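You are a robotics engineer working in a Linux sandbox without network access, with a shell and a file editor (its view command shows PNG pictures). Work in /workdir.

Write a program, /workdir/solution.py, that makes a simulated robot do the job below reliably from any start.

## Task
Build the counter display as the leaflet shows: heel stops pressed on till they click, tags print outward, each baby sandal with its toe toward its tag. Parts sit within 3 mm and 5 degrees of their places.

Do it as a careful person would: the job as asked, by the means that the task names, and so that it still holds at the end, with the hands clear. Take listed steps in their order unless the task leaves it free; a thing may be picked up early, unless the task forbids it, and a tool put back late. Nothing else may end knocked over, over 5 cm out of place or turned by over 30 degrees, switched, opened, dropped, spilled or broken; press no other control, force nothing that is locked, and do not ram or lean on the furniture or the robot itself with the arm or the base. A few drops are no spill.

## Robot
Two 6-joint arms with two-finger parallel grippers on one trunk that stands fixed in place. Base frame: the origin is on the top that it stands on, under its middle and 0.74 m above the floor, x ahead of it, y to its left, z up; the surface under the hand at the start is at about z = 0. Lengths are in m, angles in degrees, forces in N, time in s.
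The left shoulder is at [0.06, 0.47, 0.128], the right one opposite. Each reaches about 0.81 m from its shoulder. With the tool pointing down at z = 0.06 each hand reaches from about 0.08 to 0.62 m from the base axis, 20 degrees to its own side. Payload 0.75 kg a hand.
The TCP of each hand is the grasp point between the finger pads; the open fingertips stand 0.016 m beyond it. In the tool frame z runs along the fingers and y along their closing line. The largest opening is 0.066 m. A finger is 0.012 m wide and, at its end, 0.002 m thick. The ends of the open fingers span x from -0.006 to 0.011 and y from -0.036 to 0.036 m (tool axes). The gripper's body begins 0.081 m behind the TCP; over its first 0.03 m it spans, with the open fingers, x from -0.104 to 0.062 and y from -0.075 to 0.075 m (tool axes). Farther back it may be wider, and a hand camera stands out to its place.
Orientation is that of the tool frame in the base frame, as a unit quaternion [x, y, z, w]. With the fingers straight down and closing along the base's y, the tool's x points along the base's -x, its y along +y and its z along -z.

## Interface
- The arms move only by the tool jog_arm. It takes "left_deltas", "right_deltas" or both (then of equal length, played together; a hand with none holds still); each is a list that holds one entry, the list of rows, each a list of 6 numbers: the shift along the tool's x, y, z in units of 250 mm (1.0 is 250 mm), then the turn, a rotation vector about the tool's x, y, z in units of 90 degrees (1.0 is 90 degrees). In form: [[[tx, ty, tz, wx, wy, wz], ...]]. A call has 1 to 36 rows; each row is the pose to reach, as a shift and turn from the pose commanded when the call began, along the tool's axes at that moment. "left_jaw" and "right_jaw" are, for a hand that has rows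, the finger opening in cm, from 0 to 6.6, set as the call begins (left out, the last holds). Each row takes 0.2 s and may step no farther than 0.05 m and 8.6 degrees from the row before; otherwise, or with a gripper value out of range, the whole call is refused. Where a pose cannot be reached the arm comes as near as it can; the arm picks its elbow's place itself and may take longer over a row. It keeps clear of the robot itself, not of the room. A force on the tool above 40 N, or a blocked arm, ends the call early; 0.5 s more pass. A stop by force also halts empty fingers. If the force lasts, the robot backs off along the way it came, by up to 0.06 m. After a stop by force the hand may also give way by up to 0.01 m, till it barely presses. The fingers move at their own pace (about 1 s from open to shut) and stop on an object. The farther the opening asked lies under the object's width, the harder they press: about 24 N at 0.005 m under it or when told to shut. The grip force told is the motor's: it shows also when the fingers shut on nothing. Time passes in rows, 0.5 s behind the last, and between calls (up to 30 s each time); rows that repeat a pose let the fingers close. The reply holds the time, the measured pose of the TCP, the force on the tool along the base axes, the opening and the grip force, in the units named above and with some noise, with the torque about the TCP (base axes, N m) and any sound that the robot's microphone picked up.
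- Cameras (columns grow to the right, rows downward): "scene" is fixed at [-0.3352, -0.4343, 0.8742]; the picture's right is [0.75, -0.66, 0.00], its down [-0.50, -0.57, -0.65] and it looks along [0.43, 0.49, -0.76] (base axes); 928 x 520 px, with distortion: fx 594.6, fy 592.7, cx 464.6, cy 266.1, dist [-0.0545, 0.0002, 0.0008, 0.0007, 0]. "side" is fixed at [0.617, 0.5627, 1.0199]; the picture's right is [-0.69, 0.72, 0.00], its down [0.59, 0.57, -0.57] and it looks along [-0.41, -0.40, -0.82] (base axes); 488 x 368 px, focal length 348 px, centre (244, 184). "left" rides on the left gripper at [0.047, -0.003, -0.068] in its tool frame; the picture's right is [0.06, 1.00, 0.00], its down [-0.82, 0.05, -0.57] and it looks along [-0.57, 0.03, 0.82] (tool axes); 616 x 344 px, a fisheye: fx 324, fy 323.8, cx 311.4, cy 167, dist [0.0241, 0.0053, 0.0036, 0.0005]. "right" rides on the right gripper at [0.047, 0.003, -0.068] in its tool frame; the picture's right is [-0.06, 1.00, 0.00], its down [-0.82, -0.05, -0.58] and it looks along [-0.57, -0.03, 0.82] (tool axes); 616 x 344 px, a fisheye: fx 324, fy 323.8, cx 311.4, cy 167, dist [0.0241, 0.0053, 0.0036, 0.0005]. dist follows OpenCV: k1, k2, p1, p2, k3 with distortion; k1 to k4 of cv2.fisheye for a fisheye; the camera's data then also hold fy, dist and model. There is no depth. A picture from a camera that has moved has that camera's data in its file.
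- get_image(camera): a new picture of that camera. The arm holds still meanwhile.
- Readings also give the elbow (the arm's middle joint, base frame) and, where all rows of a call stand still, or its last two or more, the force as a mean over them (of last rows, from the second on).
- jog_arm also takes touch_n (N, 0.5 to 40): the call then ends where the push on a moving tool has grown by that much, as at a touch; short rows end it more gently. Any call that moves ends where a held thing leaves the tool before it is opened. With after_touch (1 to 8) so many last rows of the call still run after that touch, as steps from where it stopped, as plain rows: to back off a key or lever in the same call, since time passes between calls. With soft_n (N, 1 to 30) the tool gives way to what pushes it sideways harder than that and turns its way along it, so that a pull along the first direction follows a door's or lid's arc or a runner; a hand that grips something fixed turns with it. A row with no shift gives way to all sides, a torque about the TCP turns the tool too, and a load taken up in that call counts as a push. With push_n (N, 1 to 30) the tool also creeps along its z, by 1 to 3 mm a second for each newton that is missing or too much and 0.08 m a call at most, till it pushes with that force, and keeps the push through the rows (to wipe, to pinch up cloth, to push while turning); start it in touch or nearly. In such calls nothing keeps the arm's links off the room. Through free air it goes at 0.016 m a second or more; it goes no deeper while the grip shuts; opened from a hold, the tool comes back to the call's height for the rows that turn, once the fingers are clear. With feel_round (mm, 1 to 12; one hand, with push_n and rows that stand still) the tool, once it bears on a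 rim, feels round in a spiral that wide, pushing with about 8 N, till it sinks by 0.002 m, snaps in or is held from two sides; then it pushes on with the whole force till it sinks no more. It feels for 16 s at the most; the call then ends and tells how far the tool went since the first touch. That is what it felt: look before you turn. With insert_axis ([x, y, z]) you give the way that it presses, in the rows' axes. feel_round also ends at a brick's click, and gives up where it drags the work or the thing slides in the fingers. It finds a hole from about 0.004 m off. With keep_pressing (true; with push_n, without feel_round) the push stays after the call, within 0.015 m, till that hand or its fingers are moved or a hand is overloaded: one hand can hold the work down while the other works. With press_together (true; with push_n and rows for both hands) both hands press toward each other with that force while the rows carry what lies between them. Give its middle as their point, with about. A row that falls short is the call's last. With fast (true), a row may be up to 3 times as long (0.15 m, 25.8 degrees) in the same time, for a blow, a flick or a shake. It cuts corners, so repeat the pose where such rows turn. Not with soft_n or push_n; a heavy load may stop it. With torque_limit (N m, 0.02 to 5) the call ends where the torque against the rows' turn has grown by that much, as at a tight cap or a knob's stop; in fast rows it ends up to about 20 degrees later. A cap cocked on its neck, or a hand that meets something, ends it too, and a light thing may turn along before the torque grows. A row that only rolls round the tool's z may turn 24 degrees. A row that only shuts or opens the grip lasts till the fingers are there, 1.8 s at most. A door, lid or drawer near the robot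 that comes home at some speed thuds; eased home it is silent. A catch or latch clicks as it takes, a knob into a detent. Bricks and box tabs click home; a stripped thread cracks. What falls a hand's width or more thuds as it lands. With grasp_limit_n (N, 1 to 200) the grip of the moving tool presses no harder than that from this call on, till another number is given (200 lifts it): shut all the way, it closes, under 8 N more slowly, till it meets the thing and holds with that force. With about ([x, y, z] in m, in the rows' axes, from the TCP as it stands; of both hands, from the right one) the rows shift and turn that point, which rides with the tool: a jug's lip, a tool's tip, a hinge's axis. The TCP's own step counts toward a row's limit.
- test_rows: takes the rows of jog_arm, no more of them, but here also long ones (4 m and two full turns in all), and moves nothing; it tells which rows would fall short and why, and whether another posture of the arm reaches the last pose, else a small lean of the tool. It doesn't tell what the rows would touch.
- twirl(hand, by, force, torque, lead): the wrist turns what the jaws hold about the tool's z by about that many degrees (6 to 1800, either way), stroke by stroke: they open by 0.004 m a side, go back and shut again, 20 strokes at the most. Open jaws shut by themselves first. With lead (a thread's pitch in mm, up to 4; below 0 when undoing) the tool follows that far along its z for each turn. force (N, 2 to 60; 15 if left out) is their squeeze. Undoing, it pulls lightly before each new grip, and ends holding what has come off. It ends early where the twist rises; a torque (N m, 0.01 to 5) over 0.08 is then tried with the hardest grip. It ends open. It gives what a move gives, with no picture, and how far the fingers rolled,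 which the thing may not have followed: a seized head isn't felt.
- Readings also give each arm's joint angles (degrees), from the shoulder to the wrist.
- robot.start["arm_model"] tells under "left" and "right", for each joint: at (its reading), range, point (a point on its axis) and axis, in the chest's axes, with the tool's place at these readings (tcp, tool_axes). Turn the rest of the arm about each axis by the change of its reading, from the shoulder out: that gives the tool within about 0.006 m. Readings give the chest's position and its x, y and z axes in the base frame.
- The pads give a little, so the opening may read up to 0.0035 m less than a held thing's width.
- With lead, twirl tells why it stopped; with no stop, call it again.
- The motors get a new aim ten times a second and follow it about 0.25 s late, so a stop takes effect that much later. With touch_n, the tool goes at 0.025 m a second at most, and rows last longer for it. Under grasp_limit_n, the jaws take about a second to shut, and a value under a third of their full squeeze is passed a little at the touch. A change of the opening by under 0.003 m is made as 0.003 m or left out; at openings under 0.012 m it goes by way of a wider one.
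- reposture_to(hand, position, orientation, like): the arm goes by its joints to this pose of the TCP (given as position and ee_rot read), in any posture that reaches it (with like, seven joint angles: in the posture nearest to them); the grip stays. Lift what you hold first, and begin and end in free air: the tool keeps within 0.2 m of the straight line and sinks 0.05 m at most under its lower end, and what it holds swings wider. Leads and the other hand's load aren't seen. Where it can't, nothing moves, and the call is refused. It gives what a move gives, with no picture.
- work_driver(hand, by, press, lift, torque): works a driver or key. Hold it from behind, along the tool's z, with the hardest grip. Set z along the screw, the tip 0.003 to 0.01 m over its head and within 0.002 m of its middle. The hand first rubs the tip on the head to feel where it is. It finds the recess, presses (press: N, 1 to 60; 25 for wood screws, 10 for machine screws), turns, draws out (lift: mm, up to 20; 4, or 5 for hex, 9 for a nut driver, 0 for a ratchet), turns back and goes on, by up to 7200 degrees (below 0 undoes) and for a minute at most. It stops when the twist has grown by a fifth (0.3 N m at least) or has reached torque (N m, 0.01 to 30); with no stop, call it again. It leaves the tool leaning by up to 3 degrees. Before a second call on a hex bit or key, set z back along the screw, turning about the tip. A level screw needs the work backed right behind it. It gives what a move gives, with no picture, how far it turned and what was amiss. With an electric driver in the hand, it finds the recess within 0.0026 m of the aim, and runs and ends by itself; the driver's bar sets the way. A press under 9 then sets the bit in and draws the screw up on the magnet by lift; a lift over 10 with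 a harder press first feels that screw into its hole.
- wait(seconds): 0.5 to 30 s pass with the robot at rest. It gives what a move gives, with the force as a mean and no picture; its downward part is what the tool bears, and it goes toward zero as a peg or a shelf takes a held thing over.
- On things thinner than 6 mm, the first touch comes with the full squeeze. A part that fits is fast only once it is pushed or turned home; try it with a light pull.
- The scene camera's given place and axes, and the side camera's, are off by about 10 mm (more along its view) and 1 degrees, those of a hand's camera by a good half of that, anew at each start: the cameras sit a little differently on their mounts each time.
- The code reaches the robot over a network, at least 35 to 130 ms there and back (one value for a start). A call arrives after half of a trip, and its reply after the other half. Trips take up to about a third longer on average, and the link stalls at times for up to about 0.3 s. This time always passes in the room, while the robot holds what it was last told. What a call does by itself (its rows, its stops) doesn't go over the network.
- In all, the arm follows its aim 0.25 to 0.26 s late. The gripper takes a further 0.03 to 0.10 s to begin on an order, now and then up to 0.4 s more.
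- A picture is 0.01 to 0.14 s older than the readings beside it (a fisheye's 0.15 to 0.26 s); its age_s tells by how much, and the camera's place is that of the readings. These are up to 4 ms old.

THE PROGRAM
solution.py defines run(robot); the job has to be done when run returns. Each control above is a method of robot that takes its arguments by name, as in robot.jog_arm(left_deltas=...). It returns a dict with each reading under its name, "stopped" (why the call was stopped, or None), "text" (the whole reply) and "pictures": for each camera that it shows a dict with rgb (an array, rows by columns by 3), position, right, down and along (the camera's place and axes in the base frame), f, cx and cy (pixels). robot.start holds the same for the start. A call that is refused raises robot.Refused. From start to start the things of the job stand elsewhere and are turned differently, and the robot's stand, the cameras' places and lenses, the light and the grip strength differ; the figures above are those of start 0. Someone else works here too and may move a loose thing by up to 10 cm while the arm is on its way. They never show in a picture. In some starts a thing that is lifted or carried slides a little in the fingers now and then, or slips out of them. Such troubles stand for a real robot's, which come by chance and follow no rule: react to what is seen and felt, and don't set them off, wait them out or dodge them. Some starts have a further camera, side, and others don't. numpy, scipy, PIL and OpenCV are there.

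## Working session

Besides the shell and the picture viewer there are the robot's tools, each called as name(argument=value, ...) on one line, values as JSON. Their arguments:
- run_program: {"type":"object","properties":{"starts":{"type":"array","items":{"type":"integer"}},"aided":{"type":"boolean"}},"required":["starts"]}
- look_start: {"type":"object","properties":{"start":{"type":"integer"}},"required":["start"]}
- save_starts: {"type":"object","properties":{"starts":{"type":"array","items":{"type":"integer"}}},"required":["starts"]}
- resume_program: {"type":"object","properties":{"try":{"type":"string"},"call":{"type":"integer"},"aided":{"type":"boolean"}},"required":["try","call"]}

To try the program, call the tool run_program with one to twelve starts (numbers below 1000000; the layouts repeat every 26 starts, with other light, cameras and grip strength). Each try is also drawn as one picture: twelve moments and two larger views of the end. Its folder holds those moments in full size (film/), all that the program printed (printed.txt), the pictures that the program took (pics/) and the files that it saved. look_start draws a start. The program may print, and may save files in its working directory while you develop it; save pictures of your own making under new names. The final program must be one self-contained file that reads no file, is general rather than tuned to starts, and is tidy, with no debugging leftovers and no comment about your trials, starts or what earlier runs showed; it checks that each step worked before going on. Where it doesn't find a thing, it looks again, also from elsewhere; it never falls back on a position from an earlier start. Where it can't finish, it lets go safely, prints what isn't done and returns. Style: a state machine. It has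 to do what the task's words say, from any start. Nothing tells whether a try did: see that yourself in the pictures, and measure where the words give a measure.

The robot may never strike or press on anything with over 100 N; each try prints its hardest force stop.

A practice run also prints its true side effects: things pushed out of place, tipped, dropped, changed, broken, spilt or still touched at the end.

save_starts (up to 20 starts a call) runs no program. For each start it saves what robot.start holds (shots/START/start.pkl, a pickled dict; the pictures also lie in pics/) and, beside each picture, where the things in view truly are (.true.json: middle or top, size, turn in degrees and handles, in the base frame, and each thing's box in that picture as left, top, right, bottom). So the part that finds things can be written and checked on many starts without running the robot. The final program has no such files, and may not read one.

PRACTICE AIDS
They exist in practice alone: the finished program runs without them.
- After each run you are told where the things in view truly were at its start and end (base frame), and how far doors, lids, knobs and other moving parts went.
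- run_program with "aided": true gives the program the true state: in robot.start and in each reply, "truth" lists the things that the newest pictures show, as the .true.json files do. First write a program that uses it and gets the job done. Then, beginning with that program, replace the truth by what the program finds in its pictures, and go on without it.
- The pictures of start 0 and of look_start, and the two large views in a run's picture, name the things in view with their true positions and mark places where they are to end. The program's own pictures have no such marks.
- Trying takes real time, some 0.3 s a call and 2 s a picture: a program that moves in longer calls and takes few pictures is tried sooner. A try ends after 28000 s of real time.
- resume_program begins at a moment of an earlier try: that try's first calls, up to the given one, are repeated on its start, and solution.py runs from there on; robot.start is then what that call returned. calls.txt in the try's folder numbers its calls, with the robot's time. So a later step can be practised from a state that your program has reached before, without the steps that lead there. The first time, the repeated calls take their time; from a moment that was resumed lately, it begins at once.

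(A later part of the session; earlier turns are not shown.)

```bash
cd /workdir; cat src/j_planning.py src/i_finding.py
```

```text
# ---------------------------------------------------------------- planning grips and moves

PAD_MIDDLE = 0.0025
HOVER = 0.025
RELAY_COST = 5.0
TURNS = np.array([pose(turn=rot_z(angle * DEG)) for angle in range(0, 360, 15)])
SKEWS = np.array([pose(turn=rot_z(turn * DEG) @ rot_y(lean * DEG)) for turn in (0, -15, 15, -30, 30) for lean in (0, -12, 12, -24, 24)])
TIP_SKIN = FINGER_SKIN[FINGER_SKIN[:, 2] > -0.01] * [1, 0, 1]

# A grip is the tool's pose in the part's frame. A berth is where an arm holds a part with it at the start
# or end of a move, with the opening that the fingers have room for and how far they go straight up.
Grip = namedtuple("Grip", "T width cost")
Berth = namedtuple("Berth", "arm grip part opening rise cost")
Move = namedtuple("Move", "thing pick place seat cost")


class Seat:
    """A place in the display, given on the plate or on the part in another seat."""

    def __init__(self, kind, column, place, base=None):
        self.kind, self.column, self.place, self.base, self.thing = kind, column, pose(place), base, None
        self.name = f"{kind.name} in the {('left', 'middle', 'right')[column]} column"

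    def pose(self, plate):
        return (plate if self.base is None else self.base.pose(plate)) @ self.place

    def is_done(self):
        return self.thing is not None and (self.kind is not STOP or self.thing.has_clicked)


def leaflet_steps():
    """The seats, step by step as the leaflet has them."""
    posts = [Seat(POSTS[c], c, (x, y, PLATE_TOP)) for c, y in enumerate(COLUMNS) for x in PEG_ROWS]
    shelves = [Seat(SHELF, c, (np.mean(PEG_ROWS), y, PLATE_TOP + POSTS[c].length)) for c, y in enumerate(COLUMNS)]
    stops = [Seat(STOP, c, (SHELF.pin, 0, SHELF.thickness), shelf) for c, shelf in enumerate(shelves)]
    tags = [Seat(TAGS[c], c, (SLOT_ROW, y, PLATE_TOP - Tag.engage)) for c, y in enumerate(COLUMNS)]
    sandals = [Seat(SANDALS[c], c, (-0.008, 0, SHELF.thickness), shelf) for c, shelf in enumerate(shelves)]
    return [posts, shelves, stops, tags, sandals]


def is_upright(T):
    return T[2, 2] > 0.9


def part_skin(kind, step=0.012):
    return np.vstack([skin(solid, step) for solid in kind.solids])


def straddles():
    """Tool poses in a shelf's frame with one open fingertip on the heel stop and the other on the shelf.

    The pin lies behind the rear post, so a push on the stop alone would lever the shelf off the front post."""
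    lean, result = np.arcsin(STOP.length / (FULL_OPENING + 2 * MM)), []
    for tilt, flip in itertools.product(range(-40, 41, 10), (0, np.pi)):
        R = rot_y(-lean) @ rot_x(tilt * DEG) @ rot_z(np.pi / 2) @ DOWN @ rot_z(flip)
        tip = np.array([0.003 - 0.005 * np.sign(round(R[2, 0], 3)), np.sign(R[0, 1]) * FULL_OPENING / 2, FINGERTIP])
        result.append((pose((SHELF.pin, 0, SHELF.thickness + STOP.length) - R @ tip, R), tip, (tilt / 35) ** 2))
    return result


def grips(kind, T):
    """The grips that suit a part lying at this pose, with the fingertips clear of what it rests on."""
    ground, result = apply(T, part_skin(kind))[:, 2].min(), []
    flips = (0,) if kind.is_round else (0, np.pi)
    rolls = (0, np.pi) if kind.is_round and not is_upright(T) else (0,)
    for pinch, flip, roll in itertools.product(kind.pinches, flips, rolls):
        for tilt in pinch.tilts:
            G = pose(pinch.point, rot_z(pinch.turn + roll) @ rot_y(tilt * DEG) @ DOWN @ rot_z(flip)) @ pose((-PAD_MIDDLE, 0, -pinch.depth))
            W = T @ G
            if W[2, 2] < -0.45 and abs(W[2, 1]) < 0.2:
                back = max(0, (kind.floor - apply(G, TIP_SKIN)[:, 2].min()) / -G[2, 2], (ground + 1.5 * MM - apply(W, TIP_SKIN)[:, 2].min()) / -W[2, 2])
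                if pinch.depth + back < 0.02:
                    result.append(Grip(G @ pose(-Z * back), pinch.width, pinch.cost + (tilt / 35) ** 2))
    return result


class Planner:
    """Plans how one part gets to a seat: at once, or by way of a free spot on the table."""

    def __init__(self, arms, thing, others, fixed, plate, ahead=()):
        """fixed maps each arm to the solids that it must keep clear of, apart from the parts and the plate.
        ahead are the parts as they will stand in the display by the time that this one is needed."""
        self.arms, self.thing, self.kind, self.fixed, self.plate = arms, thing, thing.kind, fixed, plate
        self.present, self.others = others, others + list(ahead)
        self.grips = [grip._replace(cost=grip.cost + 3 * sum(np.allclose(grip.T, T, atol=0.002) for T in thing.failed_grips))
                      for grip in grips(self.kind, thing.T)]
        self.skin = part_skin(self.kind)

    def spaces(self, arm, T):
        """What the fingers and what the rest of the arm must avoid, by a part at this pose."""
        under = apply(T, self.skin)
        under = under[under[:, 2] < under[:, 2].min() + 2 * MM]
        groups = [other.solids() for other in (self.present if T is self.thing.T else self.others)] + [placed(self.plate, PLATE_SOLIDS)]
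        beside_it = [solids for solids in groups if under[0, 2] < 0.005 or Space(solids).gap(under) > 2 * MM]
        return Space(sum(beside_it, self.fixed[arm])), Space(sum(groups, self.fixed[arm] + [TABLE]))

    def clearance(self, grip, T):
        """How far the fingers go straight up to be well over the part."""
        return apply(T, self.skin)[:, 2].max() - apply(T @ grip.T, FINGER_SKIN)[:, 2].min() + HOVER

    def strains(self, arm, grip, poses, T):
        tools = poses @ grip.T
        return np.maximum(arm.strain(tools), arm.strain(shifted(tools, Z * (self.clearance(grip, T) + 0.005))))

    def berth(self, arm, grip, poses, picking, spaces):
        """The best of these poses of the part for the grip, or None."""
        rise, best, skews = self.clearance(grip, poses[0]), None, self.skews(poses)
        strains = self.strains(arm, grip, poses, poses[0]) + (skews / (12 * DEG)) ** 2
        for k in np.argsort(strains):
            if strains[k] >= (np.inf if best is None else best.cost):
                break
            tools = [shifted(poses[k] @ grip.T, Z * height) for height in (0, rise / 2, rise)]
            body = Router(arm, spaces[1], min(FULL_OPENING, grip.width + 0.014))
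            room = min(body.body_gaps(arm.solve(tool), 0.03).min() for tool in tools)
            for slack in (0.007, 0.004, 0.0022) if room > 0.005 else ():
                opening = min(FULL_OPENING, grip.width + 2 * slack + 0.04 * np.sin(skews[k]))
                gap = spaces[0].gap(np.vstack([apply(tool, fingers_skin(opening)) for tool in tools]), 0.012)
                cost = strains[k] + 4 * ramp(room, 0.025, 0.0) ** 2 + 5 * ramp(gap, 0.01, 0.0) ** 3 + 4 * ramp(slack, 0.007, 0.001) ** 2
                if gap > 0.5 * MM and (best is None or cost < best.cost):
                    best = Berth(arm, grip, poses[k], opening, rise if picking else self.kind.engage + HOVER, cost)
        return best

    def turned(self, T):
        return T @ TURNS if self.kind.is_round and is_upright(T) else T[None]

    def skewed(self, T, grip):
        """The poses that a hand may go by to pick the part: a thin one swings into line with the closing pads."""
        pivot = pose(apply(grip.T, (PAD_MIDDLE, 0, 0.006)))
        return T @ pivot @ SKEWS @ inverse(pivot) if grip.width < 0.01 else self.turned(T)

    def skews(self, poses):
        return norm(rotvec(poses[0, :3, :3].T @ poses[:, :3, :3])) * (not self.kind.is_round)

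    def berths(self, grips, seat=None):
        """For every arm and grip, a bound on the cost and a function that gives the berth: at a seat, or where the part lies."""
        T, picking, table = self.thing.T if seat is None else seat.pose(self.plate), seat is None, {}
        for arm in self.arms:
            spaces = self.spaces(arm, T)
            for k, grip in enumerate(grips):
                poses = self.skewed(T, grip) if picking else self.turned(T)
                bound = (self.strains(arm, grip, poses, T) + (self.skews(poses) / (12 * DEG)) ** 2).min()
                if bound < np.inf:
                    table[arm, k] = bound + grip.cost / 2, cache(partial(self.berth, arm, grip, poses, picking, spaces))
        return table

    def direct(self, seat, limit=np.inf):
        picks, places, best = self.berths(self.grips), self.berths(self.grips, seat), None
        for key in sorted((key for key in picks if key in places), key=lambda key: picks[key][0] + places[key][0]):
            if picks[key][0] + places[key][0] >= limit:
                break
            pick = picks[key][1]()
            place = pick and places[key][1]()
            if place and pick.cost + place.cost + pick.grip.cost < limit:
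                limit = pick.cost + place.cost + pick.grip.cost
                best = Move(self.thing, pick, place, seat, limit)
        return best

    def best_berths(self, count, seat=None):
        found = []
        for bound, berth in sorted(self.berths(self.grips if seat is None else grips(self.kind, pose()), seat).values(), key=lambda entry: entry[0]):
            if len(found) >= count and bound > found[count - 1].cost + found[count - 1].grip.cost / 2:
                break
            found = sorted(filter(None, found + [berth()]), key=lambda b: b.cost + b.grip.cost / 2)
        return found[:count]

    def spots(self):
        """Upright poses of the part on the free table, and a cost for crowded and for outlying ones."""
        space = space_of(self.others, self.fixed[self.arms[0]] + placed(self.plate, PLATE_SOLIDS))
        cells = GRID[::3, ::3].reshape(-1, 3)
        cells = cells[(cells[:, 0] > 0.04) & (cells[:, 0] < 0.6) & (abs(cells[:, 1]) < 0.55)]
        free = np.minimum(space.distances(cells + Z * 0.008).min(0), space.distances(cells + Z * 0.07).min(0))
        lookup = cKDTree(cells)
        poses = np.array([pose(cell) for cell in cells[free > 0.03]])
        if not self.kind.is_round:
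            poses = (poses[:, None] @ TURNS).reshape(-1, 4, 4)
        foot = np.unique(np.round(part_skin(self.kind, 0.03) * [1, 1, 0], 3), axis=0)
        apart, nearest = lookup.query(foot @ poses[:, :3, :3].transpose(0, 2, 1) + poses[:, None, :3, 3])
        room = (free[nearest] - apart).min(1)
        cost = 3 * ramp(room, 0.04, 0.005) ** 2 + 0.5 * norm(poses[:, :3, 3] - self.plate[:3, 3])
        return poses[room > 0.012], cost[room > 0.012]

    def relay(self, seat, limit=np.inf, picks=None):
        """A move to a spot from which the part can then be brought to the seat."""
        picks = picks or self.best_berths(5)
        places = self.best_berths(4, seat) if picks else []
        if not places:
            return None
        spots, crowding = self.spots()
        turns = TURNS[::2] if self.kind.is_round else TURNS[:1]

        def bounds(berth):
            return self.strains(berth.arm, berth.grip, spots[:, None] @ turns, pose()).min(1) + berth.cost + berth.grip.cost / 2
        downs, ups = (np.array([bounds(berth) for berth in berths]) for berths in (picks, places))
        totals = downs[:, None] + ups[None] + crowding + RELAY_COST
        best, tries = None, 0
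        while totals.min() < limit and tries < (150 if best is None else 25):
            i, j, k = np.unravel_index(np.argmin(totals), totals.shape)
            pick, place, tries = picks[i], places[j], tries + 1
            totals[i, j, (norm(spots[:, :3, 3] - spots[k, :3, 3]) < 0.02) & (spots[:, :3, 0] @ spots[k, :3, 0] > 0.9)] = np.inf
            totals[:, :, k] += 0.3
            down = self.berth(pick.arm, pick.grip, self.turned(spots[k]), False, self.spaces(pick.arm, spots[k]))
            up = down and self.berth(place.arm, place.grip, self.turned(spots[k]), True, self.spaces(place.arm, spots[k]))
            cost = up and sum(b.cost + b.grip.cost / 4 for b in (pick, down, up, place)) + crowding[k] + RELAY_COST
            if up and cost < limit:
                best, limit = Move(self.thing, pick, down, None, cost), cost
        return best

    def onward(self, held, seat, aside):
        """A move for the part as it now lies in the fingers: to the seat if that suits, or else onto the table."""
        T, tips = seat.pose(self.plate), apply(held.grip.T, TIP_SKIN)
        if not aside and tips[:, 2].min() > self.kind.floor - 2.5 * MM and Space(self.kind.solids).gap(tips) < -1.5 * MM:
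            place = self.berth(held.arm, held.grip, self.turned(T), False, self.spaces(held.arm, T))
            if place is not None:
                return Move(self.thing, held, place, seat, place.cost)
        return self.relay(seat, picks=[held])


# ---------------------------------------------------------------- finding the parts

LEVELS = (0.007, 0.016, 0.028)
PAINTS = ("wood", "red", "green", "blue", "black")
ROUGHLY_ON_TABLE = spread([8 * MM, 8 * MM, 0.7 * MM], np.array([0.1, 0.1, 10]) * DEG)
DROPPED = spread([8 * MM, 8 * MM, 4 * MM], np.array([3, 3, 10]) * DEG)


class Thing:
    """A part and where it is believed to be. Its seat is its place in the display, once it is there."""

    def __init__(self, kind, T):
        self.kind, self.T, self.seat, self.evidence, self.failed_grips = kind, T, None, 0.0, []
        self.is_judged, self.has_clicked, self.placings, self.studies = False, False, 0, 0

    def solids(self):
        return placed(self.T, self.kind.solids)

    def middle(self):
        return apply(self.T, self.kind.solids[0].T[:3, 3]) if self.kind.family != "sandal" else apply(self.T, Z * 0.02)

    def sits_well(self, T):
        """Whether the part lies near enough to this pose; the demand eases with each placing."""
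        miss, (sideways, height, turn) = abs(difference(self.T, T)), np.array(self.kind.leeway) * (0.9 + 0.1 * self.placings)
        return norm(miss[:2]) < sideways and miss[2] < height and miss[3:5 if self.kind.is_round else 6].max() < turn

    def needs_study(self):
        return self.kind.has_mark and self.evidence < 1.9 and self.studies < 2

    def weigh_mark(self, view, occluders):
        """Adds what a view tells about the part's front and back; tells whether that turned it round."""
        if self.kind.has_mark:
            self.evidence += self.kind.mark(view, self.T, occluders)[0]
        turned = self.evidence < 0
        if turned:
            self.T, self.evidence = self.T @ pose(turn=rot_z(np.pi)), -self.evidence
        return turned


def space_of(things, more=()):
    return Space([solid for thing in things for solid in thing.solids()] + list(more))


def body_points(kind):
    """Points well inside a part's solids that show its main paint."""
    corners = np.array(list(itertools.product((-0.5, 0.5), (-0.5, 0.5), (-0.7, -0.25, 0.25, 0.7))))
    if kind.family == "sandal":
        return np.vstack([((a + b) / 2)[4:-4] for a, b in kind.ribbons[:-3]])
    return apply(kind.solids[0].T, corners * kind.solids[0].half)


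def paint_share(kind, T, views, occluders):
    """How much of a part at this pose shows its paint, and how much of it is in view."""
    points, painted, seen = apply(T, body_points(kind)), 0.0, 0
    for view in views:
        uv = view.project(points)
        clear = view.is_clear(uv) & ~(occluders + view.robot_shape).hides(view.eye, points)
        painted, seen = painted + view.sample(view.feature(kind.paint), uv)[clear].sum(), seen + clear.sum()
    return painted / max(seen, 1), seen / len(points)


def best_views(views, place, occluders, count):
    """The views that show a place nearest and least hidden."""
    points, ranks = place + 0.02 * np.array([X, -X, Y, -Y, Z]), []
    for view in views:
        clear = view.is_clear(view.project(points))
        if clear.any():
            clear &= ~(occluders + view.robot_shape).hides(view.eye, points)
        ranks.append(clear.mean() ** 2 / norm(place - view.eye))
    return [views[k] for k in np.argsort(ranks)[::-1][:count] if ranks[k] > 0.3]


class PaintMaps:
    """For each paint and level over the ground, the share of the views that see this paint there."""

    def __init__(self, views, hiding, ground):
        self.ground = ground.T[2, 3] + ground.half[2]
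        self.is_over = Space([ground]).distances(GRID.reshape(-1, 3) + Z * self.ground).reshape(GRID.shape[:2]) < MM
        self.maps = np.zeros((len(LEVELS),) + GRID.shape[:2] + (len(PAINTS),), np.float32)
        self.weight = np.zeros((len(LEVELS),) + GRID.shape[:2], np.float32)
        for view in views:
            depth = view.depth_image(hiding + view.robot_shape, 2 * MM)
            distance = norm(GRID - view.eye)
            worth = (view.eye[2] > 0.3 * distance) / np.maximum(distance, 0.2) ** 2
            paints = np.dstack([view.feature(paint) for paint in PAINTS])
            for k, z in enumerate(LEVELS):
                image, clear = from_above(view, paints, self.ground + z, depth)
                self.maps[k] += image * (clear * worth)[..., None]
                self.weight[k] += clear * worth
        self.maps /= self.weight[..., None] + 1e-6
        self.weight = (self.weight > 0).astype(np.float32)

    def guesses(self, kind, rest, count):
        """The poses at which a part in this rest fits the maps best."""
        size = int(max(norm(apply(rest @ s.T, s.half * [1, 1, k])[:2]) for s in kind.solids for k in (1, -1)) / CELL) + 6
        cells = np.stack(np.meshgrid(*[np.arange(-size, size + 1) * CELL] * 2, [0.0], indexing="ij"), -1).reshape(-1, 3)
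        upright = rest[2, 2] > 0.9
        yaws = [0.0] if kind.is_round and upright else np.arange(0, 180 if kind.has_mark and upright else 360, 10) * DEG
        scores = []
        for yaw in yaws:
            space = Space(placed(pose(turn=rot_z(yaw)) @ rest, kind.solids))
            terms = {1: [0, 0], -1: [0, 0]}
            for k, z in enumerate(LEVELS):
                distances = space.distances(cells + Z * z)
                for paint in set(kind.paints()):
                    inside = ramp(distances[np.array(kind.paints()) == paint].min(0), 1.5 * MM, -1.5 * MM)
                    ring = ramp(abs(distances.min(0) - 0.009), 0.006, 0.003)
                    for sign, kernel in ((1, inside), (-1, ring)) if inside.sum() > 2 else ():
                        kernel = kernel.reshape(2 * size + 1, -1).astype(np.float32)
                        terms[sign][0] += cv2.filter2D(self.maps[k, ..., PAINTS.index(paint)], -1, kernel)
                        terms[sign][1] += 0.8 * cv2.filter2D(self.weight[k], -1, kernel) + 0.2 * kernel.sum()
            scores.append(sum(sign * total / area for sign, (total, area) in terms.items()))
        best, turn = np.max(scores, 0), np.argmax(scores, 0)
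        peaks = np.argwhere((best >= cv2.dilate(best, np.ones((5, 5)))) & (best > 0.12) & self.is_over)
        peaks = sorted(map(tuple, peaks), key=lambda at: -best[at])[:count]
        return [pose(GRID[at] + Z * self.ground, rot_z(yaws[turn[at]])) @ rest for at in peaks]


def merit(kind, fit):
    return (fit.matched - kind.least_support * fit.expected) / (fit.expected + 15)


def is_still_there(thing, views, occluders):
    """Whether the views show the part where it is believed to be, or cannot tell; follows a loose one that has shifted a little."""
    kind, near = thing.kind, best_views([view for view in views if norm(view.eye - thing.middle()) < 0.45], thing.middle(), occluders, 3)
    painted, in_view = paint_share(kind, thing.T, near, occluders)
    if in_view < 0.7:
        return True
    fit = fit_outline(near, kind.outline, thing.T, ROUGHLY_ON_TABLE if thing.T[2, 3] < PLATE_TOP else DROPPED, (4, 2, 2), occluders)
    note("   still", kind.name, "%.0f/%.0f paint %.2f view %.1f" % (fit.matched, fit.expected, painted, in_view), difference(fit.T, thing.T) / np.repeat([MM, DEG], 3))  # dev
    if thing.seat is not None:
        return painted > kind.least_paint / 3 or support(fit) > 0.4
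    if merit(kind, fit) > 0 and norm(fit.T[:3, 3] - thing.T[:3, 3]) > 3 * MM:
        thing.T = fit.T
    return support(fit) > 0.7 * kind.least_support and painted > kind.least_paint / 2


def find_near(views, kind, T, occluders):
    """Seeks a part that has been dropped onto this pose; None if it is not there."""
    near = best_views(views, Thing(kind, T).middle(), occluders, 3)
    starts = [shifted(T @ slip, 0.007 * way) for slip in kind.slips for way in (0 * X, X, -X, Y, -Y, Z)]
    fits = [fit_outline(near, kind.outline, start, DROPPED, (10, 6, 3, 2), occluders) for start in starts if near]
    fit = max(fits, key=partial(merit, kind), default=None)
    if fit is None or merit(kind, fit) < 0.05 or paint_share(kind, fit.T, near, occluders)[0] < kind.least_paint:
        return None
    return Thing(kind, fit.T)


def find_parts(views, wanted, known, fixed, ground=TABLE, fallen=False):
    """Seeks parts of the wanted kinds (a list with repeats) on top of a solid, among the known things and fixed solids."""
    found, wanted = [], list(wanted)
    maps = PaintMaps(views, space_of(known, fixed), ground)
    for family in ("shelf", "sandal", "post", "tag", "stop"):
        occluders, options = space_of(known + found, fixed), []
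        for kind in dict.fromkeys(kind for kind in wanted if kind.family == family):
            count = 16 if family == "post" else 3 + 2 * wanted.count(kind)
            for T in (T for rest in kind.rests[:None if fallen else 1] for T in maps.guesses(kind, rest, count)):
                for start in [T] + [T @ pose(turn=rot_z(np.pi))] * (family == "sandal"):
                    thing = Thing(kind, start)
                    near = best_views(views, thing.middle(), occluders, 5)
                    if near and occluders.gap(apply(start, body_points(kind))) > -2 * MM and paint_share(kind, start, near, occluders)[0] > kind.least_paint / 2:
                        thing.T = fit_outline(near, kind.outline, start, ROUGHLY_ON_TABLE, (8, 5, 3, 2), occluders).T
                        options.append((thing, near))
        while options:
            occluders, rated = space_of(known + found, fixed), []
            for thing, near in options:
                if thing.kind in wanted and occluders.gap(apply(thing.T, body_points(thing.kind))) > 0:
                    fit = fit_outline(near, thing.kind.outline, thing.T, ROUGHLY_ON_TABLE, (2,), occluders)
                    thing.T, painted = fit.T, paint_share(thing.kind, fit.T, near, occluders)[0]
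                    rated.append((merit(thing.kind, fit) * (painted > thing.kind.least_paint), thing, near))
            rated.sort(key=lambda entry: -entry[0])
            if not rated or rated[0][0] <= 0:
                break
            _, thing, near = rated[0]
            found.append(thing)
            wanted.remove(thing.kind)
            options = [entry[1:] for entry in rated[1:]]
    for thing in found:
        occluders = space_of([other for other in known + found if other is not thing], fixed)
        for view in views:
            thing.weigh_mark(view, occluders + view.robot_shape)
    return found
```

```bash
cd /workdir; cat src/d_parts.py; cat src/h_room.py
```

```text
# ---------------------------------------------------------------- the plate

PLATE_TOP = 0.024
COLUMNS = (0.085, 0.0, -0.085)
PEG_ROWS = (0.07, -0.03)
SLOT_ROW = -0.097
PEG_HEIGHT = 0.014


def round_outline(eye, radius, bottom, top, feature, n, x=0.0, y=0.0, weight=1.0):
    """The silhouette of a cylinder along z: its bottom rim, its top rim and its sides."""
    towards = np.arctan2(eye[1] - y, eye[0] - x)
    width = np.arccos(min(1.0, radius / max(np.hypot(eye[0] - x, eye[1] - y), 1e-6)))
    edges = []
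    for z, end in ((bottom, -1), (top, 1)):
        span = (width, 2 * np.pi - width) if end * (eye[2] - z) > 0 else (-width, width)
        count = int(radius * (span[1] - span[0]) / (3.5 * MM) + 1.5) * (span[1] - span[0] > 0.6)
        rim = arc((x, y, z), radius, towards + np.linspace(*span, count + 2)[1:-1], feature, weight)
        edges.append(rim._replace(outward=rim.outward + end * Z))
    for a in (towards + width, towards - width) if width > 0.3 else ():
        out = rot_z(a) @ X
        edges.append(straight((x, y, bottom) + radius * out, (x, y, top) + radius * out, n, out, feature, weight))
    return edges


def plate_outline(eye):
    """The plate in its own frame, which lies on the table under its middle with the slots toward -x."""
    edges = rounded_rectangle(0.11475, 0.12975, 0.012, PLATE_TOP - 0.0006, 0.008, "light")
    for y in COLUMNS:
        for out, half, length, n in ((X, 0.0052, 0.02, 8), (-X, 0.0052, 0.02, 8), (Y, 0.0228, 0.003, 2), (-Y, 0.0228, 0.003, 2)):
            middle, along = np.array([SLOT_ROW, y, PLATE_TOP - 0.0006]) + half * out, np.cross(Z, out)
            middle[2] -= 0.5 * MM * ((eye - middle) @ out < 0)
            edges.append(straight(middle - length * along, middle + length * along, n, -out, "light"))
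        for x in PEG_ROWS:
            edges += round_outline(eye, 0.00485, PLATE_TOP + 0.002, PLATE_TOP + 0.011, "dark", 3, x, y, weight=0.5)[2:]
    return edges


PLATE_SOLIDS = [box((-0.115, -0.13, 0), (0.115, 0.13, PLATE_TOP))] + [
    cylinder(0.005, PLATE_TOP, PLATE_TOP + PEG_HEIGHT, x, y) for x in PEG_ROWS for y in COLUMNS]


# ---------------------------------------------------------------- the loose parts
# Each part's frame lies under its middle and has the plate's axes once the part is in its place.

def only(stretch, keep):
    return Edge(stretch.points[keep], stretch.along[keep], stretch.outward[keep], stretch.feature, stretch.weight)


def beside(eye, edges, solid):
    """The edges without the points that are seen before or behind the solid."""
    space = Space([solid])
    return [only(e, space.depth(eye, unit(e.points - eye), 0.5 * MM) > 1) for e in edges]


# A way to pinch a part: the point between the pads, how far down the fingers it lies, the turn of the
# closing line from y, the part's width there, the hand's tilts about that line, and a cost.
Pinch = namedtuple("Pinch", "point depth turn width tilts cost")


class Kind:
    """What all kinds of part share. A rest is a pose in which the part can lie on the table; the
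    fingers keep above the height `floor` on it; it sinks by `engage` onto or into its seat. Its outline
    is good to `roughness`. In its seat it may be off by `leeway` (sideways, in height, in turn); `slips`
    are the ways in which it may sit badly."""

    is_round, has_mark, least_support, least_paint = False, False, 0.6, 0.5
    roughness, rests = 0.0, [pose()]
    leeway, slips = (4.5 * MM, 5 * MM, 6 * DEG), [pose()]

    def paints(self):
        return [self.paint] * len(self.solids)

    def held_outline(self, eye):
        return self.outline(eye)


class Post(Kind):
    family, paint, is_round, radius = "post", "wood", True, 0.013
    floor, engage = 0.005, PEG_HEIGHT

    def __init__(self, name, length):
        self.name, self.length = name, length
        self.solids = [cylinder(self.radius, 0, length), cylinder(0.005, length, length + 0.008)]
        self.rests = [pose(), pose((-length / 2, 0, self.radius), rot_y(90 * DEG))]
        self.pinches = [Pinch((0, 0, length - drop), 0.004, 0, 0.026, range(-60, 61, 15), cost)
                        for drop, cost in ((min(0.03, 0.4 * length), 0), (0.008, 1))]

    def outline(self, eye):
        body = round_outline(eye, 0.01285, 0.0003, self.length - 0.0004, "warmth", int(self.length / 0.005))
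        tenon = round_outline(eye, 0.0049, self.length, self.length + 0.0068, "warmth", 3)[1:]
        return beside(eye, body, self.solids[1]) + beside(eye, tenon, self.solids[0])


class Shelf(Kind):
    family, name, paint, has_mark = "shelf", "shelf", "wood", True
    thickness, pin, pin_top = 0.008, 0.075, 0.017
    solids = [box((-0.088, -0.029, 0), (0.088, 0.029, thickness)), cylinder(0.003, thickness, pin_top, pin)]
    floor, engage = 0.0015, 0.008
    leeway, slips = (4 * MM, 3.5 * MM, 3.2 * DEG), [pose(), pose(Z * 0.0045, rot_y(4.3 * DEG)), pose(Z * 0.0045, rot_y(-4.3 * DEG))]
    pinches = [Pinch((x, 0, 0.004), 0.01, 0, 0.058, range(-30, 31, 10), (x / 0.02) ** 2) for x in (0, -0.02, 0.02, -0.045, 0.045, -0.068, 0.068)]

    def outline(self, eye):
        edges = []
        for e in rounded_rectangle(0.0879, 0.02895, 0.01, self.thickness, 0.0065, "warmth"):
            facing = (unit(eye - e.points) * e.outward).sum(1) > 0.2
            edges += [only(e, ~facing), only(e, facing)._replace(feature="light")]
        for x in (-0.05, 0.05):
            rim = arc((x, 0, self.thickness), 0.0053, np.arange(0, 360, 30) * DEG, "light", sense=-1)
            facing = (unit(eye - rim.points) * rim.outward).sum(1) > 0.1
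            edges += [only(rim, facing), only(rim, ~facing)._replace(feature="warmth", weight=0.5)]
        return edges

    def outline_with_pin(self, eye):
        return self.outline(eye) + round_outline(eye, 0.0029, self.thickness + MM, self.pin_top - 0.0005, "coolness", 4, self.pin)[1:]

    def mark(self, view, T, occluders):
        """Evidence that the pin stands at the end where this pose has it, and the most that this view could give."""
        evidence = clarity = 0.0
        for end in (1, -1):
            head = apply(T, [(end * self.pin, 0, self.pin_top - MM)])
            ray = unit(head[0] - view.eye) @ T[:3, :3]
            behind = np.array([end * self.pin, 0]) + ray[:2] * (self.pin_top - self.thickness) / max(-ray[2], 0.1)
            patch = view.project(head + MM * np.array([(0, 0, 0), X, -X, Y, -Y]) @ T[:3, :3].T)
            if np.all(abs(behind) < (0.084, 0.024)) and view.is_clear(patch).all() and not occluders.hides(view.eye, head)[0]:
                grey = 1 - 2 * ramp(view.sample(view.feature("warmth"), patch).min(), 0.4, 0.65)
                weight = min(2.0, (0.3 / norm(head[0] - view.eye)) ** 2)
                evidence, clarity = evidence + end * grey * weight, clarity + weight
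        return evidence, clarity


class Stop(Kind):
    family, name, paint, is_round, radius, length = "stop", "heel stop", "black", True, 0.01, 0.022
    least_paint, solids = 0.3, [cylinder(radius, 0, length)]
    rests = [pose(), pose((-length / 2, 0, radius), rot_y(90 * DEG))]
    floor, engage = 0.003, 0.009
    pinches = [Pinch((0, 0, 0.013), 0.005, 0, 0.02, range(-50, 51, 10), 0)]

    def outline(self, eye):
        """The glossy bevel round the top mirrors the surroundings, so the flat top stands in for it."""
        edges = round_outline(eye, 0.0095, 0.001, 0.0195, "dark", 6)
        edges[1] = round_outline(eye, 0.0083, 0, self.length, "dark", 1)[1]
        return edges


class Tag(Kind):
    """A small slab with its print toward -x."""

    family, has_mark = "tag", True
    solids = [box((-0.0045, -0.022, 0), (0.0045, 0.022, 0.034))]
    rests = [pose(), pose((-0.017, 0, 0.0045), rot_y(90 * DEG))]
    floor, engage = 0.012, 0.008
    pinches = [Pinch((0, 0, 0.026), 0.006, 0, 0.044, range(-60, 61, 10), 0), Pinch((0, 0, 0.026), 0.006, 90 * DEG, 0.009, range(-45, 46, 15), 0)]

    def __init__(self, colour):
        self.name, self.paint = colour + " tag", colour

    def outline(self, eye):
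        """The silhouette without the faces that are seen so flat that they mirror the surroundings."""
        middle, half = self.solids[0].T[:3, 3], self.solids[0].half - 0.3 * MM
        faces = [(a, unit(eye - middle - a * half) @ a > 0.18) for a in np.r_[np.eye(3), -np.eye(3)]]
        edges = []
        for (a, a_shows), (b, b_shows) in itertools.product(faces, faces):
            if a @ b == 0 and a_shows and not b_shows:
                centre, reach = middle + (a + b) * half, np.cross(a, b) * (half - MM)
                edges.append(straight(centre - reach, centre + reach, int(norm(reach) / 0.002) + 1, a + b, self.paint + "ness"))
        return edges

    def mark(self, view, T, occluders):
        """Evidence that the print is on the face where this pose has it, and the most that this view could give."""
        towards = apply(inverse(T), view.eye) - Z * 0.017
        frontal, face = abs(unit(towards)[0]), np.sign(towards[0])
        clarity = min(2.0, (frontal / norm(towards)) ** 2 / 2) * ramp(frontal, 0.25, 0.45)
        y, z = (axis.ravel() for axis in np.meshgrid(np.arange(-17, 18), np.arange(5, 30)))
        points = apply(T, np.c_[np.full(len(y), face * 4.5), y, z] * MM)
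        uv = view.project(points)
        clear = view.is_clear(uv) & ~occluders.hides(view.eye, points)
        if clarity < 0.2 or clear.mean() < 0.7:
            return 0.0, 0.0
        text = (z >= 23) | ((z >= 13) & (abs(y) <= 11))
        terms = np.c_[text, np.ones(len(y)), y, z][clear]
        brighter = np.linalg.lstsq(terms, view.sample(view.feature("lightness"), uv)[clear], rcond=None)[0][0]
        return face * (1 - 2 * ramp(brighter, 0.02, 0.1)) * clarity, clarity


class Sandal(Kind):
    """A sole with its toe toward -x, arched bands over it and a strap round the heel."""

    family, least_support, roughness = "sandal", 0.45, 0.7 * MM
    half_length, sole_top, floor, engage, leeway = 0.0675, 0.0107, 0.0025, 0.0, (1.8 * MM, 4 * MM, 3 * DEG)
    pinches = [Pinch((0.012, 0.0012, 0.006), 0.01, 0, 0.035, range(-40, 41, 10), 0)]
    SQUASH = np.array([1, 0.86, 1])
    STATIONS = np.linspace(-90, 90, 11) * DEG
    LEFT = CubicSpline(STATIONS, np.array([0, 6.6, 17.1, 21.7, 22.9, 19.4, 17.9, 17.2, 14.6, 8.8, -0.3]) * MM)
    RIGHT = CubicSpline(STATIONS, np.array([0, -10, -20.1, -22.5, -22.1, -15.1, -13.6, -15.5, -14.4, -8.4, -0.3]) * MM)

    def __init__(self, colour, bands, heel_height):
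        """Each band is given in mm: where its left and right feet stand, its width and its height."""
        self.name, self.paint = colour + " sandal", colour
        stations = np.linspace(-90, 90, 31) * DEG
        x = self.half_length * np.sin(stations)
        self.sole = np.c_[np.r_[x, x[-2::-1]], np.r_[self.RIGHT(stations), self.LEFT(stations[-2::-1])], np.full(61, self.sole_top)]
        self.ribbons = [self.band(*np.array(band) * MM) for band in bands]
        around = np.linspace(-90, 90, 13) * DEG
        loop = np.vstack([[22, -15], np.c_[34 + 28.4 * np.cos(around), 0.2 + 14.9 * np.sin(around)], [22, 15.4]])
        loop = np.c_[loop, heel_height + 0.165 * (loop[:, 0] - 36)] * MM
        self.ribbons.append((loop + Z * 0.0032, loop - Z * 0.0032))
        for foot, head in ((15.8, 14.4), (-14.8, -14)):
            upright = line((44.8, foot, 10.8), (44.8, head, heel_height), 5) * MM
            self.ribbons.append((upright + X * 0.0031, upright - X * 0.0031))
        top = max(rail[:, 2].max() for ribbon in self.ribbons for rail in ribbon)
        self.solids = [box((-0.0675, -0.023, 0), (-0.005, 0.023, self.sole_top)), box((-0.005, -0.016, 0), (0.0675, 0.019, self.sole_top)),
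                       box((-0.05, -0.021, self.sole_top), (-0.01, 0.021, 0.031)), box((-0.005, -0.015, self.sole_top), (0.033, 0.018, top)),
                       box((0.033, -0.015, self.sole_top), (0.063, 0.016, (heel_height + 7) * MM))]

    def paints(self):
        return ["wood"] * 2 + [self.paint] * 3

    def band(self, left, right, width, height):
        angles, middle, rails = np.linspace(2, 178, 19) * DEG, (left + right) / 2, []
        for side in (1, -1):
            x = middle + (left - right) / 2 * np.cos(angles) + side * width / 2
            a, b = self.LEFT(np.arcsin(x / self.half_length)), self.RIGHT(np.arcsin(x / self.half_length))
            rise = height + 0.325 * (x - middle) - self.sole_top
            rails.append(np.c_[x, (a + b) / 2 + ((a - b) / 2 - 0.0004) * np.cos(angles), self.sole_top + rise * np.sin(angles) ** 0.95])
        return rails

    def outline(self, eye):
        ahead = unit(Z * 0.02 - eye)
        across = unit(np.cross(ahead, (0.3, 0.2, 1)))
        axes = np.c_[across, np.cross(ahead, across), ahead]

        def pixels(points):
            local = (points - eye) @ axes
            return np.clip(local[..., :2] / np.maximum(local[..., 2:], 0.005) * norm(eye) * 1500 + 200, 0, 399)

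        def is_bare(points):
            u, v = np.round(pixels(points)).astype(int).T
            return straps[v, u] == 0

        def sideways(points, along, outward):
            side = np.cross(unit(points - eye), along)
            lean = (unit(side) * outward).sum(1)
            return unit(side) * np.sign(lean)[:, None], (abs(lean) > 0.15) & (norm(side) > 0.3)

        straps = np.zeros((400, 400), np.uint8)
        for a, b in self.ribbons:
            for quad in pixels(np.stack([a[1:], a[:-1], b[:-1], b[1:]], 1)):
                cv2.fillConvexPoly(straps, (quad * 16).astype(np.int32), 1, shift=4)
        points, along = (self.sole[1:] + self.sole[:-1]) / 2, unit(np.diff(self.sole, axis=0))
        outward = np.cross(along, Z)
        points[(unit(eye - points) * outward).sum(1) > 0.05, 2] = 0.0012
        side, keep = sideways(points, along, outward)
        edges = [only(edge(points, along, outward, "warmth", 0.7), keep & is_bare(points + side * 2 * MM) & is_bare(points - side * 2 * MM))]
        for rail, other in (pair for ribbon in self.ribbons for pair in (ribbon, ribbon[::-1])):
            points, along = (rail[1:] + rail[:-1]) / 2, unit(np.diff(rail, axis=0))
            face = unit(np.cross(along, (rail - other)[1:]))
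            side, keep = sideways(points, along, np.cross(face, along))
            keep &= is_bare(points + side * 1.5 * MM) & is_bare(points + side * 2.5 * MM)
            points = points + 0.8 * MM * face * np.sign((face * side).sum(1))[:, None]
            edges.append(only(edge(points, along, side, self.paint + "ness"), keep))
        return edges

    def held_outline(self, eye):
        """The soft sandal is narrower while it is squeezed."""
        return [e._replace(points=e.points * self.SQUASH) for e in self.outline(eye / self.SQUASH)]


POSTS = [Post("short post", 0.04), Post("medium post", 0.075), Post("tall post", 0.11)]
SHELF, STOP = Shelf(), Stop()
TAGS = [Tag(colour) for colour in ("red", "blue", "green")]
SANDALS = [Sandal("red", [(-36.3, -36.1, 21.2, 25.4), (21.9, 11, 21.3, 51.4)], 38.3),
           Sandal("blue", [(-44, -44.1, 11.1, 22.5), (-26.6, -26.5, 12.1, 28.7), (0.3, 16.3, 13.8, 45.6), (16.2, -1.9, 14.1, 43.8)], 33.2),
           Sandal("green", [(-42.5, -13.6, 13.1, 30.3), (-14, -43.2, 14, 32.3), (23.2, 13.7, 11.3, 51.4)], 36.2)]


# ---------------------------------------------------------------- the room

LEAFLET_HALF_WIDTH, LEAFLET_HALF_DEPTH = 0.21, 0.097
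PARTS_ZONE = box((-1, -1, 0), (1, 1, 0.125))
LEAFLET_ZONE = box((0.5, -1, 0), (1, 1, 0.3))


def leaflet_solids():
    """The leaning card and the room that its prop takes, in a frame on the table under their middle."""
    half = LEAFLET_HALF_WIDTH
    return placed(pose(-X * 0.101, rot_y(28.5 * DEG)), [box((0, -half, 0), (0.05, half, 0.297))]) + [
        box((x, -half, 0), (LEAFLET_HALF_DEPTH, half, top)) for x, top in ((-0.06, 0.07), (-0.01, 0.16), (0.04, 0.26))]


class Room:
    """Where the table was seen bare. Walls are taken to stand wherever the table seen so far ends."""

    def __init__(self):
        self.bare, self.seen, self.covered = np.zeros((3,) + GRID.shape[:2])
        self.back, self.left, self.right = 0.6, 0.57, -0.57
        self.leaflet = None

    def walls(self):
        return [box((self.back, -2, 0), (2, 2, 2)), box((-2, self.left, 0), (2, 2, 2)), box((-2, -2, 0), (2, self.right, 2))]

    def leaflet_solids(self):
        return [] if self.leaflet is None else placed(self.leaflet, leaflet_solids())

    def solids(self):
        return self.walls() + (self.leaflet_solids() or [LEAFLET_ZONE])

    @staticmethod
    def is_steep(view, points):
        distance = norm(points - view.eye)
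        return (distance < 0.55) & (view.eye[2] > 0.62 * distance)

    def add(self, view):
        table, clear = from_above(view, view.feature("table"), 0.0, view.depth_image(Space(view.robot_shape), 0.01))
        clear &= view.eye[2] > 0.3 * norm(GRID - view.eye)
        self.seen += clear
        self.bare += clear * table
        inner = cv2.erode(clear.astype(np.uint8), np.ones((11, 11), np.uint8)) > 0
        self.covered += inner & self.is_steep(view, GRID)
        bare = cv2.morphologyEx((self.bare > 0.7).astype(np.uint8), cv2.MORPH_OPEN, np.ones((7, 7), np.uint8))
        _, labels, stats, _ = cv2.connectedComponentsWithStats(bare)
        cells = GRID[(bare > 0) & (stats[labels, cv2.CC_STAT_AREA] > 500) & (GRID[..., 0] > 0.05)]
        if len(cells) > 500:
            x, y = np.sort(cells[:, 0]), np.sort(cells[:, 1])
            self.back, self.left, self.right = max(0.6, x[-20]), max(0.57, y[-20]), min(-0.57, y[20])

    def find_leaflet(self, plate):
        """Fits the leaflet's footprint to the gap in the bare table beyond the plate."""
        bare = np.minimum(self.bare, 1).astype(np.float32)
        taken = ((self.seen > 0) - bare).astype(np.float32)
        ahead = GRID[..., 0] > plate[0, 3] + 0.15
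        best = []
        for yaw in np.arange(-20, 21, 2) * DEG:
            inner = stencil(LEAFLET_HALF_DEPTH, LEAFLET_HALF_WIDTH, yaw, 66)
            ring = stencil(LEAFLET_HALF_DEPTH + 0.016, LEAFLET_HALF_WIDTH + 0.016, yaw, 66) - inner
            rim = inner - stencil(LEAFLET_HALF_DEPTH - 0.016, LEAFLET_HALF_WIDTH - 0.016, yaw, 66)
            score = (cv2.filter2D(bare, -1, ring - 2 * inner) + 0.3 * cv2.filter2D(taken, -1, rim)) / ring.sum() * ahead
            at = np.unravel_index(np.argmax(score), score.shape)
            best.append((score[at], pose(GRID[at], rot_z(yaw))))
        score, T = max(best, key=lambda entry: entry[0])
        self.leaflet = T if score > 0.5 else None
        return score

    def wanted(self, plate):
        """Spots on the table where a part could lie, and what a further view of each is worth."""
        spots, covered = GRID[::6, ::6].reshape(-1, 3), self.covered[::6, ::6].ravel()
        keep = ((spots[:, 0] > -0.03) & (spots[:, 0] < self.back + 0.02) & (spots[:, 1] < self.left + 0.02)
                & (spots[:, 1] > self.right - 0.02))
        taken = TRUNK + placed(plate, PLATE_SOLIDS[:1]) + self.leaflet_solids()
        keep &= Space(taken).distances(spots + Z * 0.01).min(0) > 0.015
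        return spots[keep], np.array([1.0, 0.35, 0.05, 0.0])[np.minimum(covered[keep], 3).astype(int)]


def lookouts(arm):
    """Joint angles from which an arm could look down from high above the table."""
    views = []
    for bearing in np.arange(-45, 121, 15) * DEG:
        for radius, z, tilt in ((0.2, 0.28, 15), (0.2, 0.22, 40), (0.3, 0.28, 15), (0.4, 0.28, 15), (0.36, 0.3, 0), (0.45, 0.32, -15)):
            for roll in (0, -60, 60) if bearing < 20 * DEG else (0,):
                q = arm.joints(perch(arm, bearing, radius, z, tilt * DEG) @ pose(turn=rot_z(roll * DEG)))
                if q is not None:
                    views.append(q)
    return views


def shown(arm, q, spots, space):
    """Which spots a picture from these joint angles would show well."""
    view = arm.preview(q)
    uv = view.project(spots[:, None] + 0.02 * np.array([X, -X, Y, -Y, 2 * Z]))
    return view.is_clear(uv).all(1) & Room.is_steep(view, spots) & ~space.hides(view.eye, spots + Z * 0.01)
```

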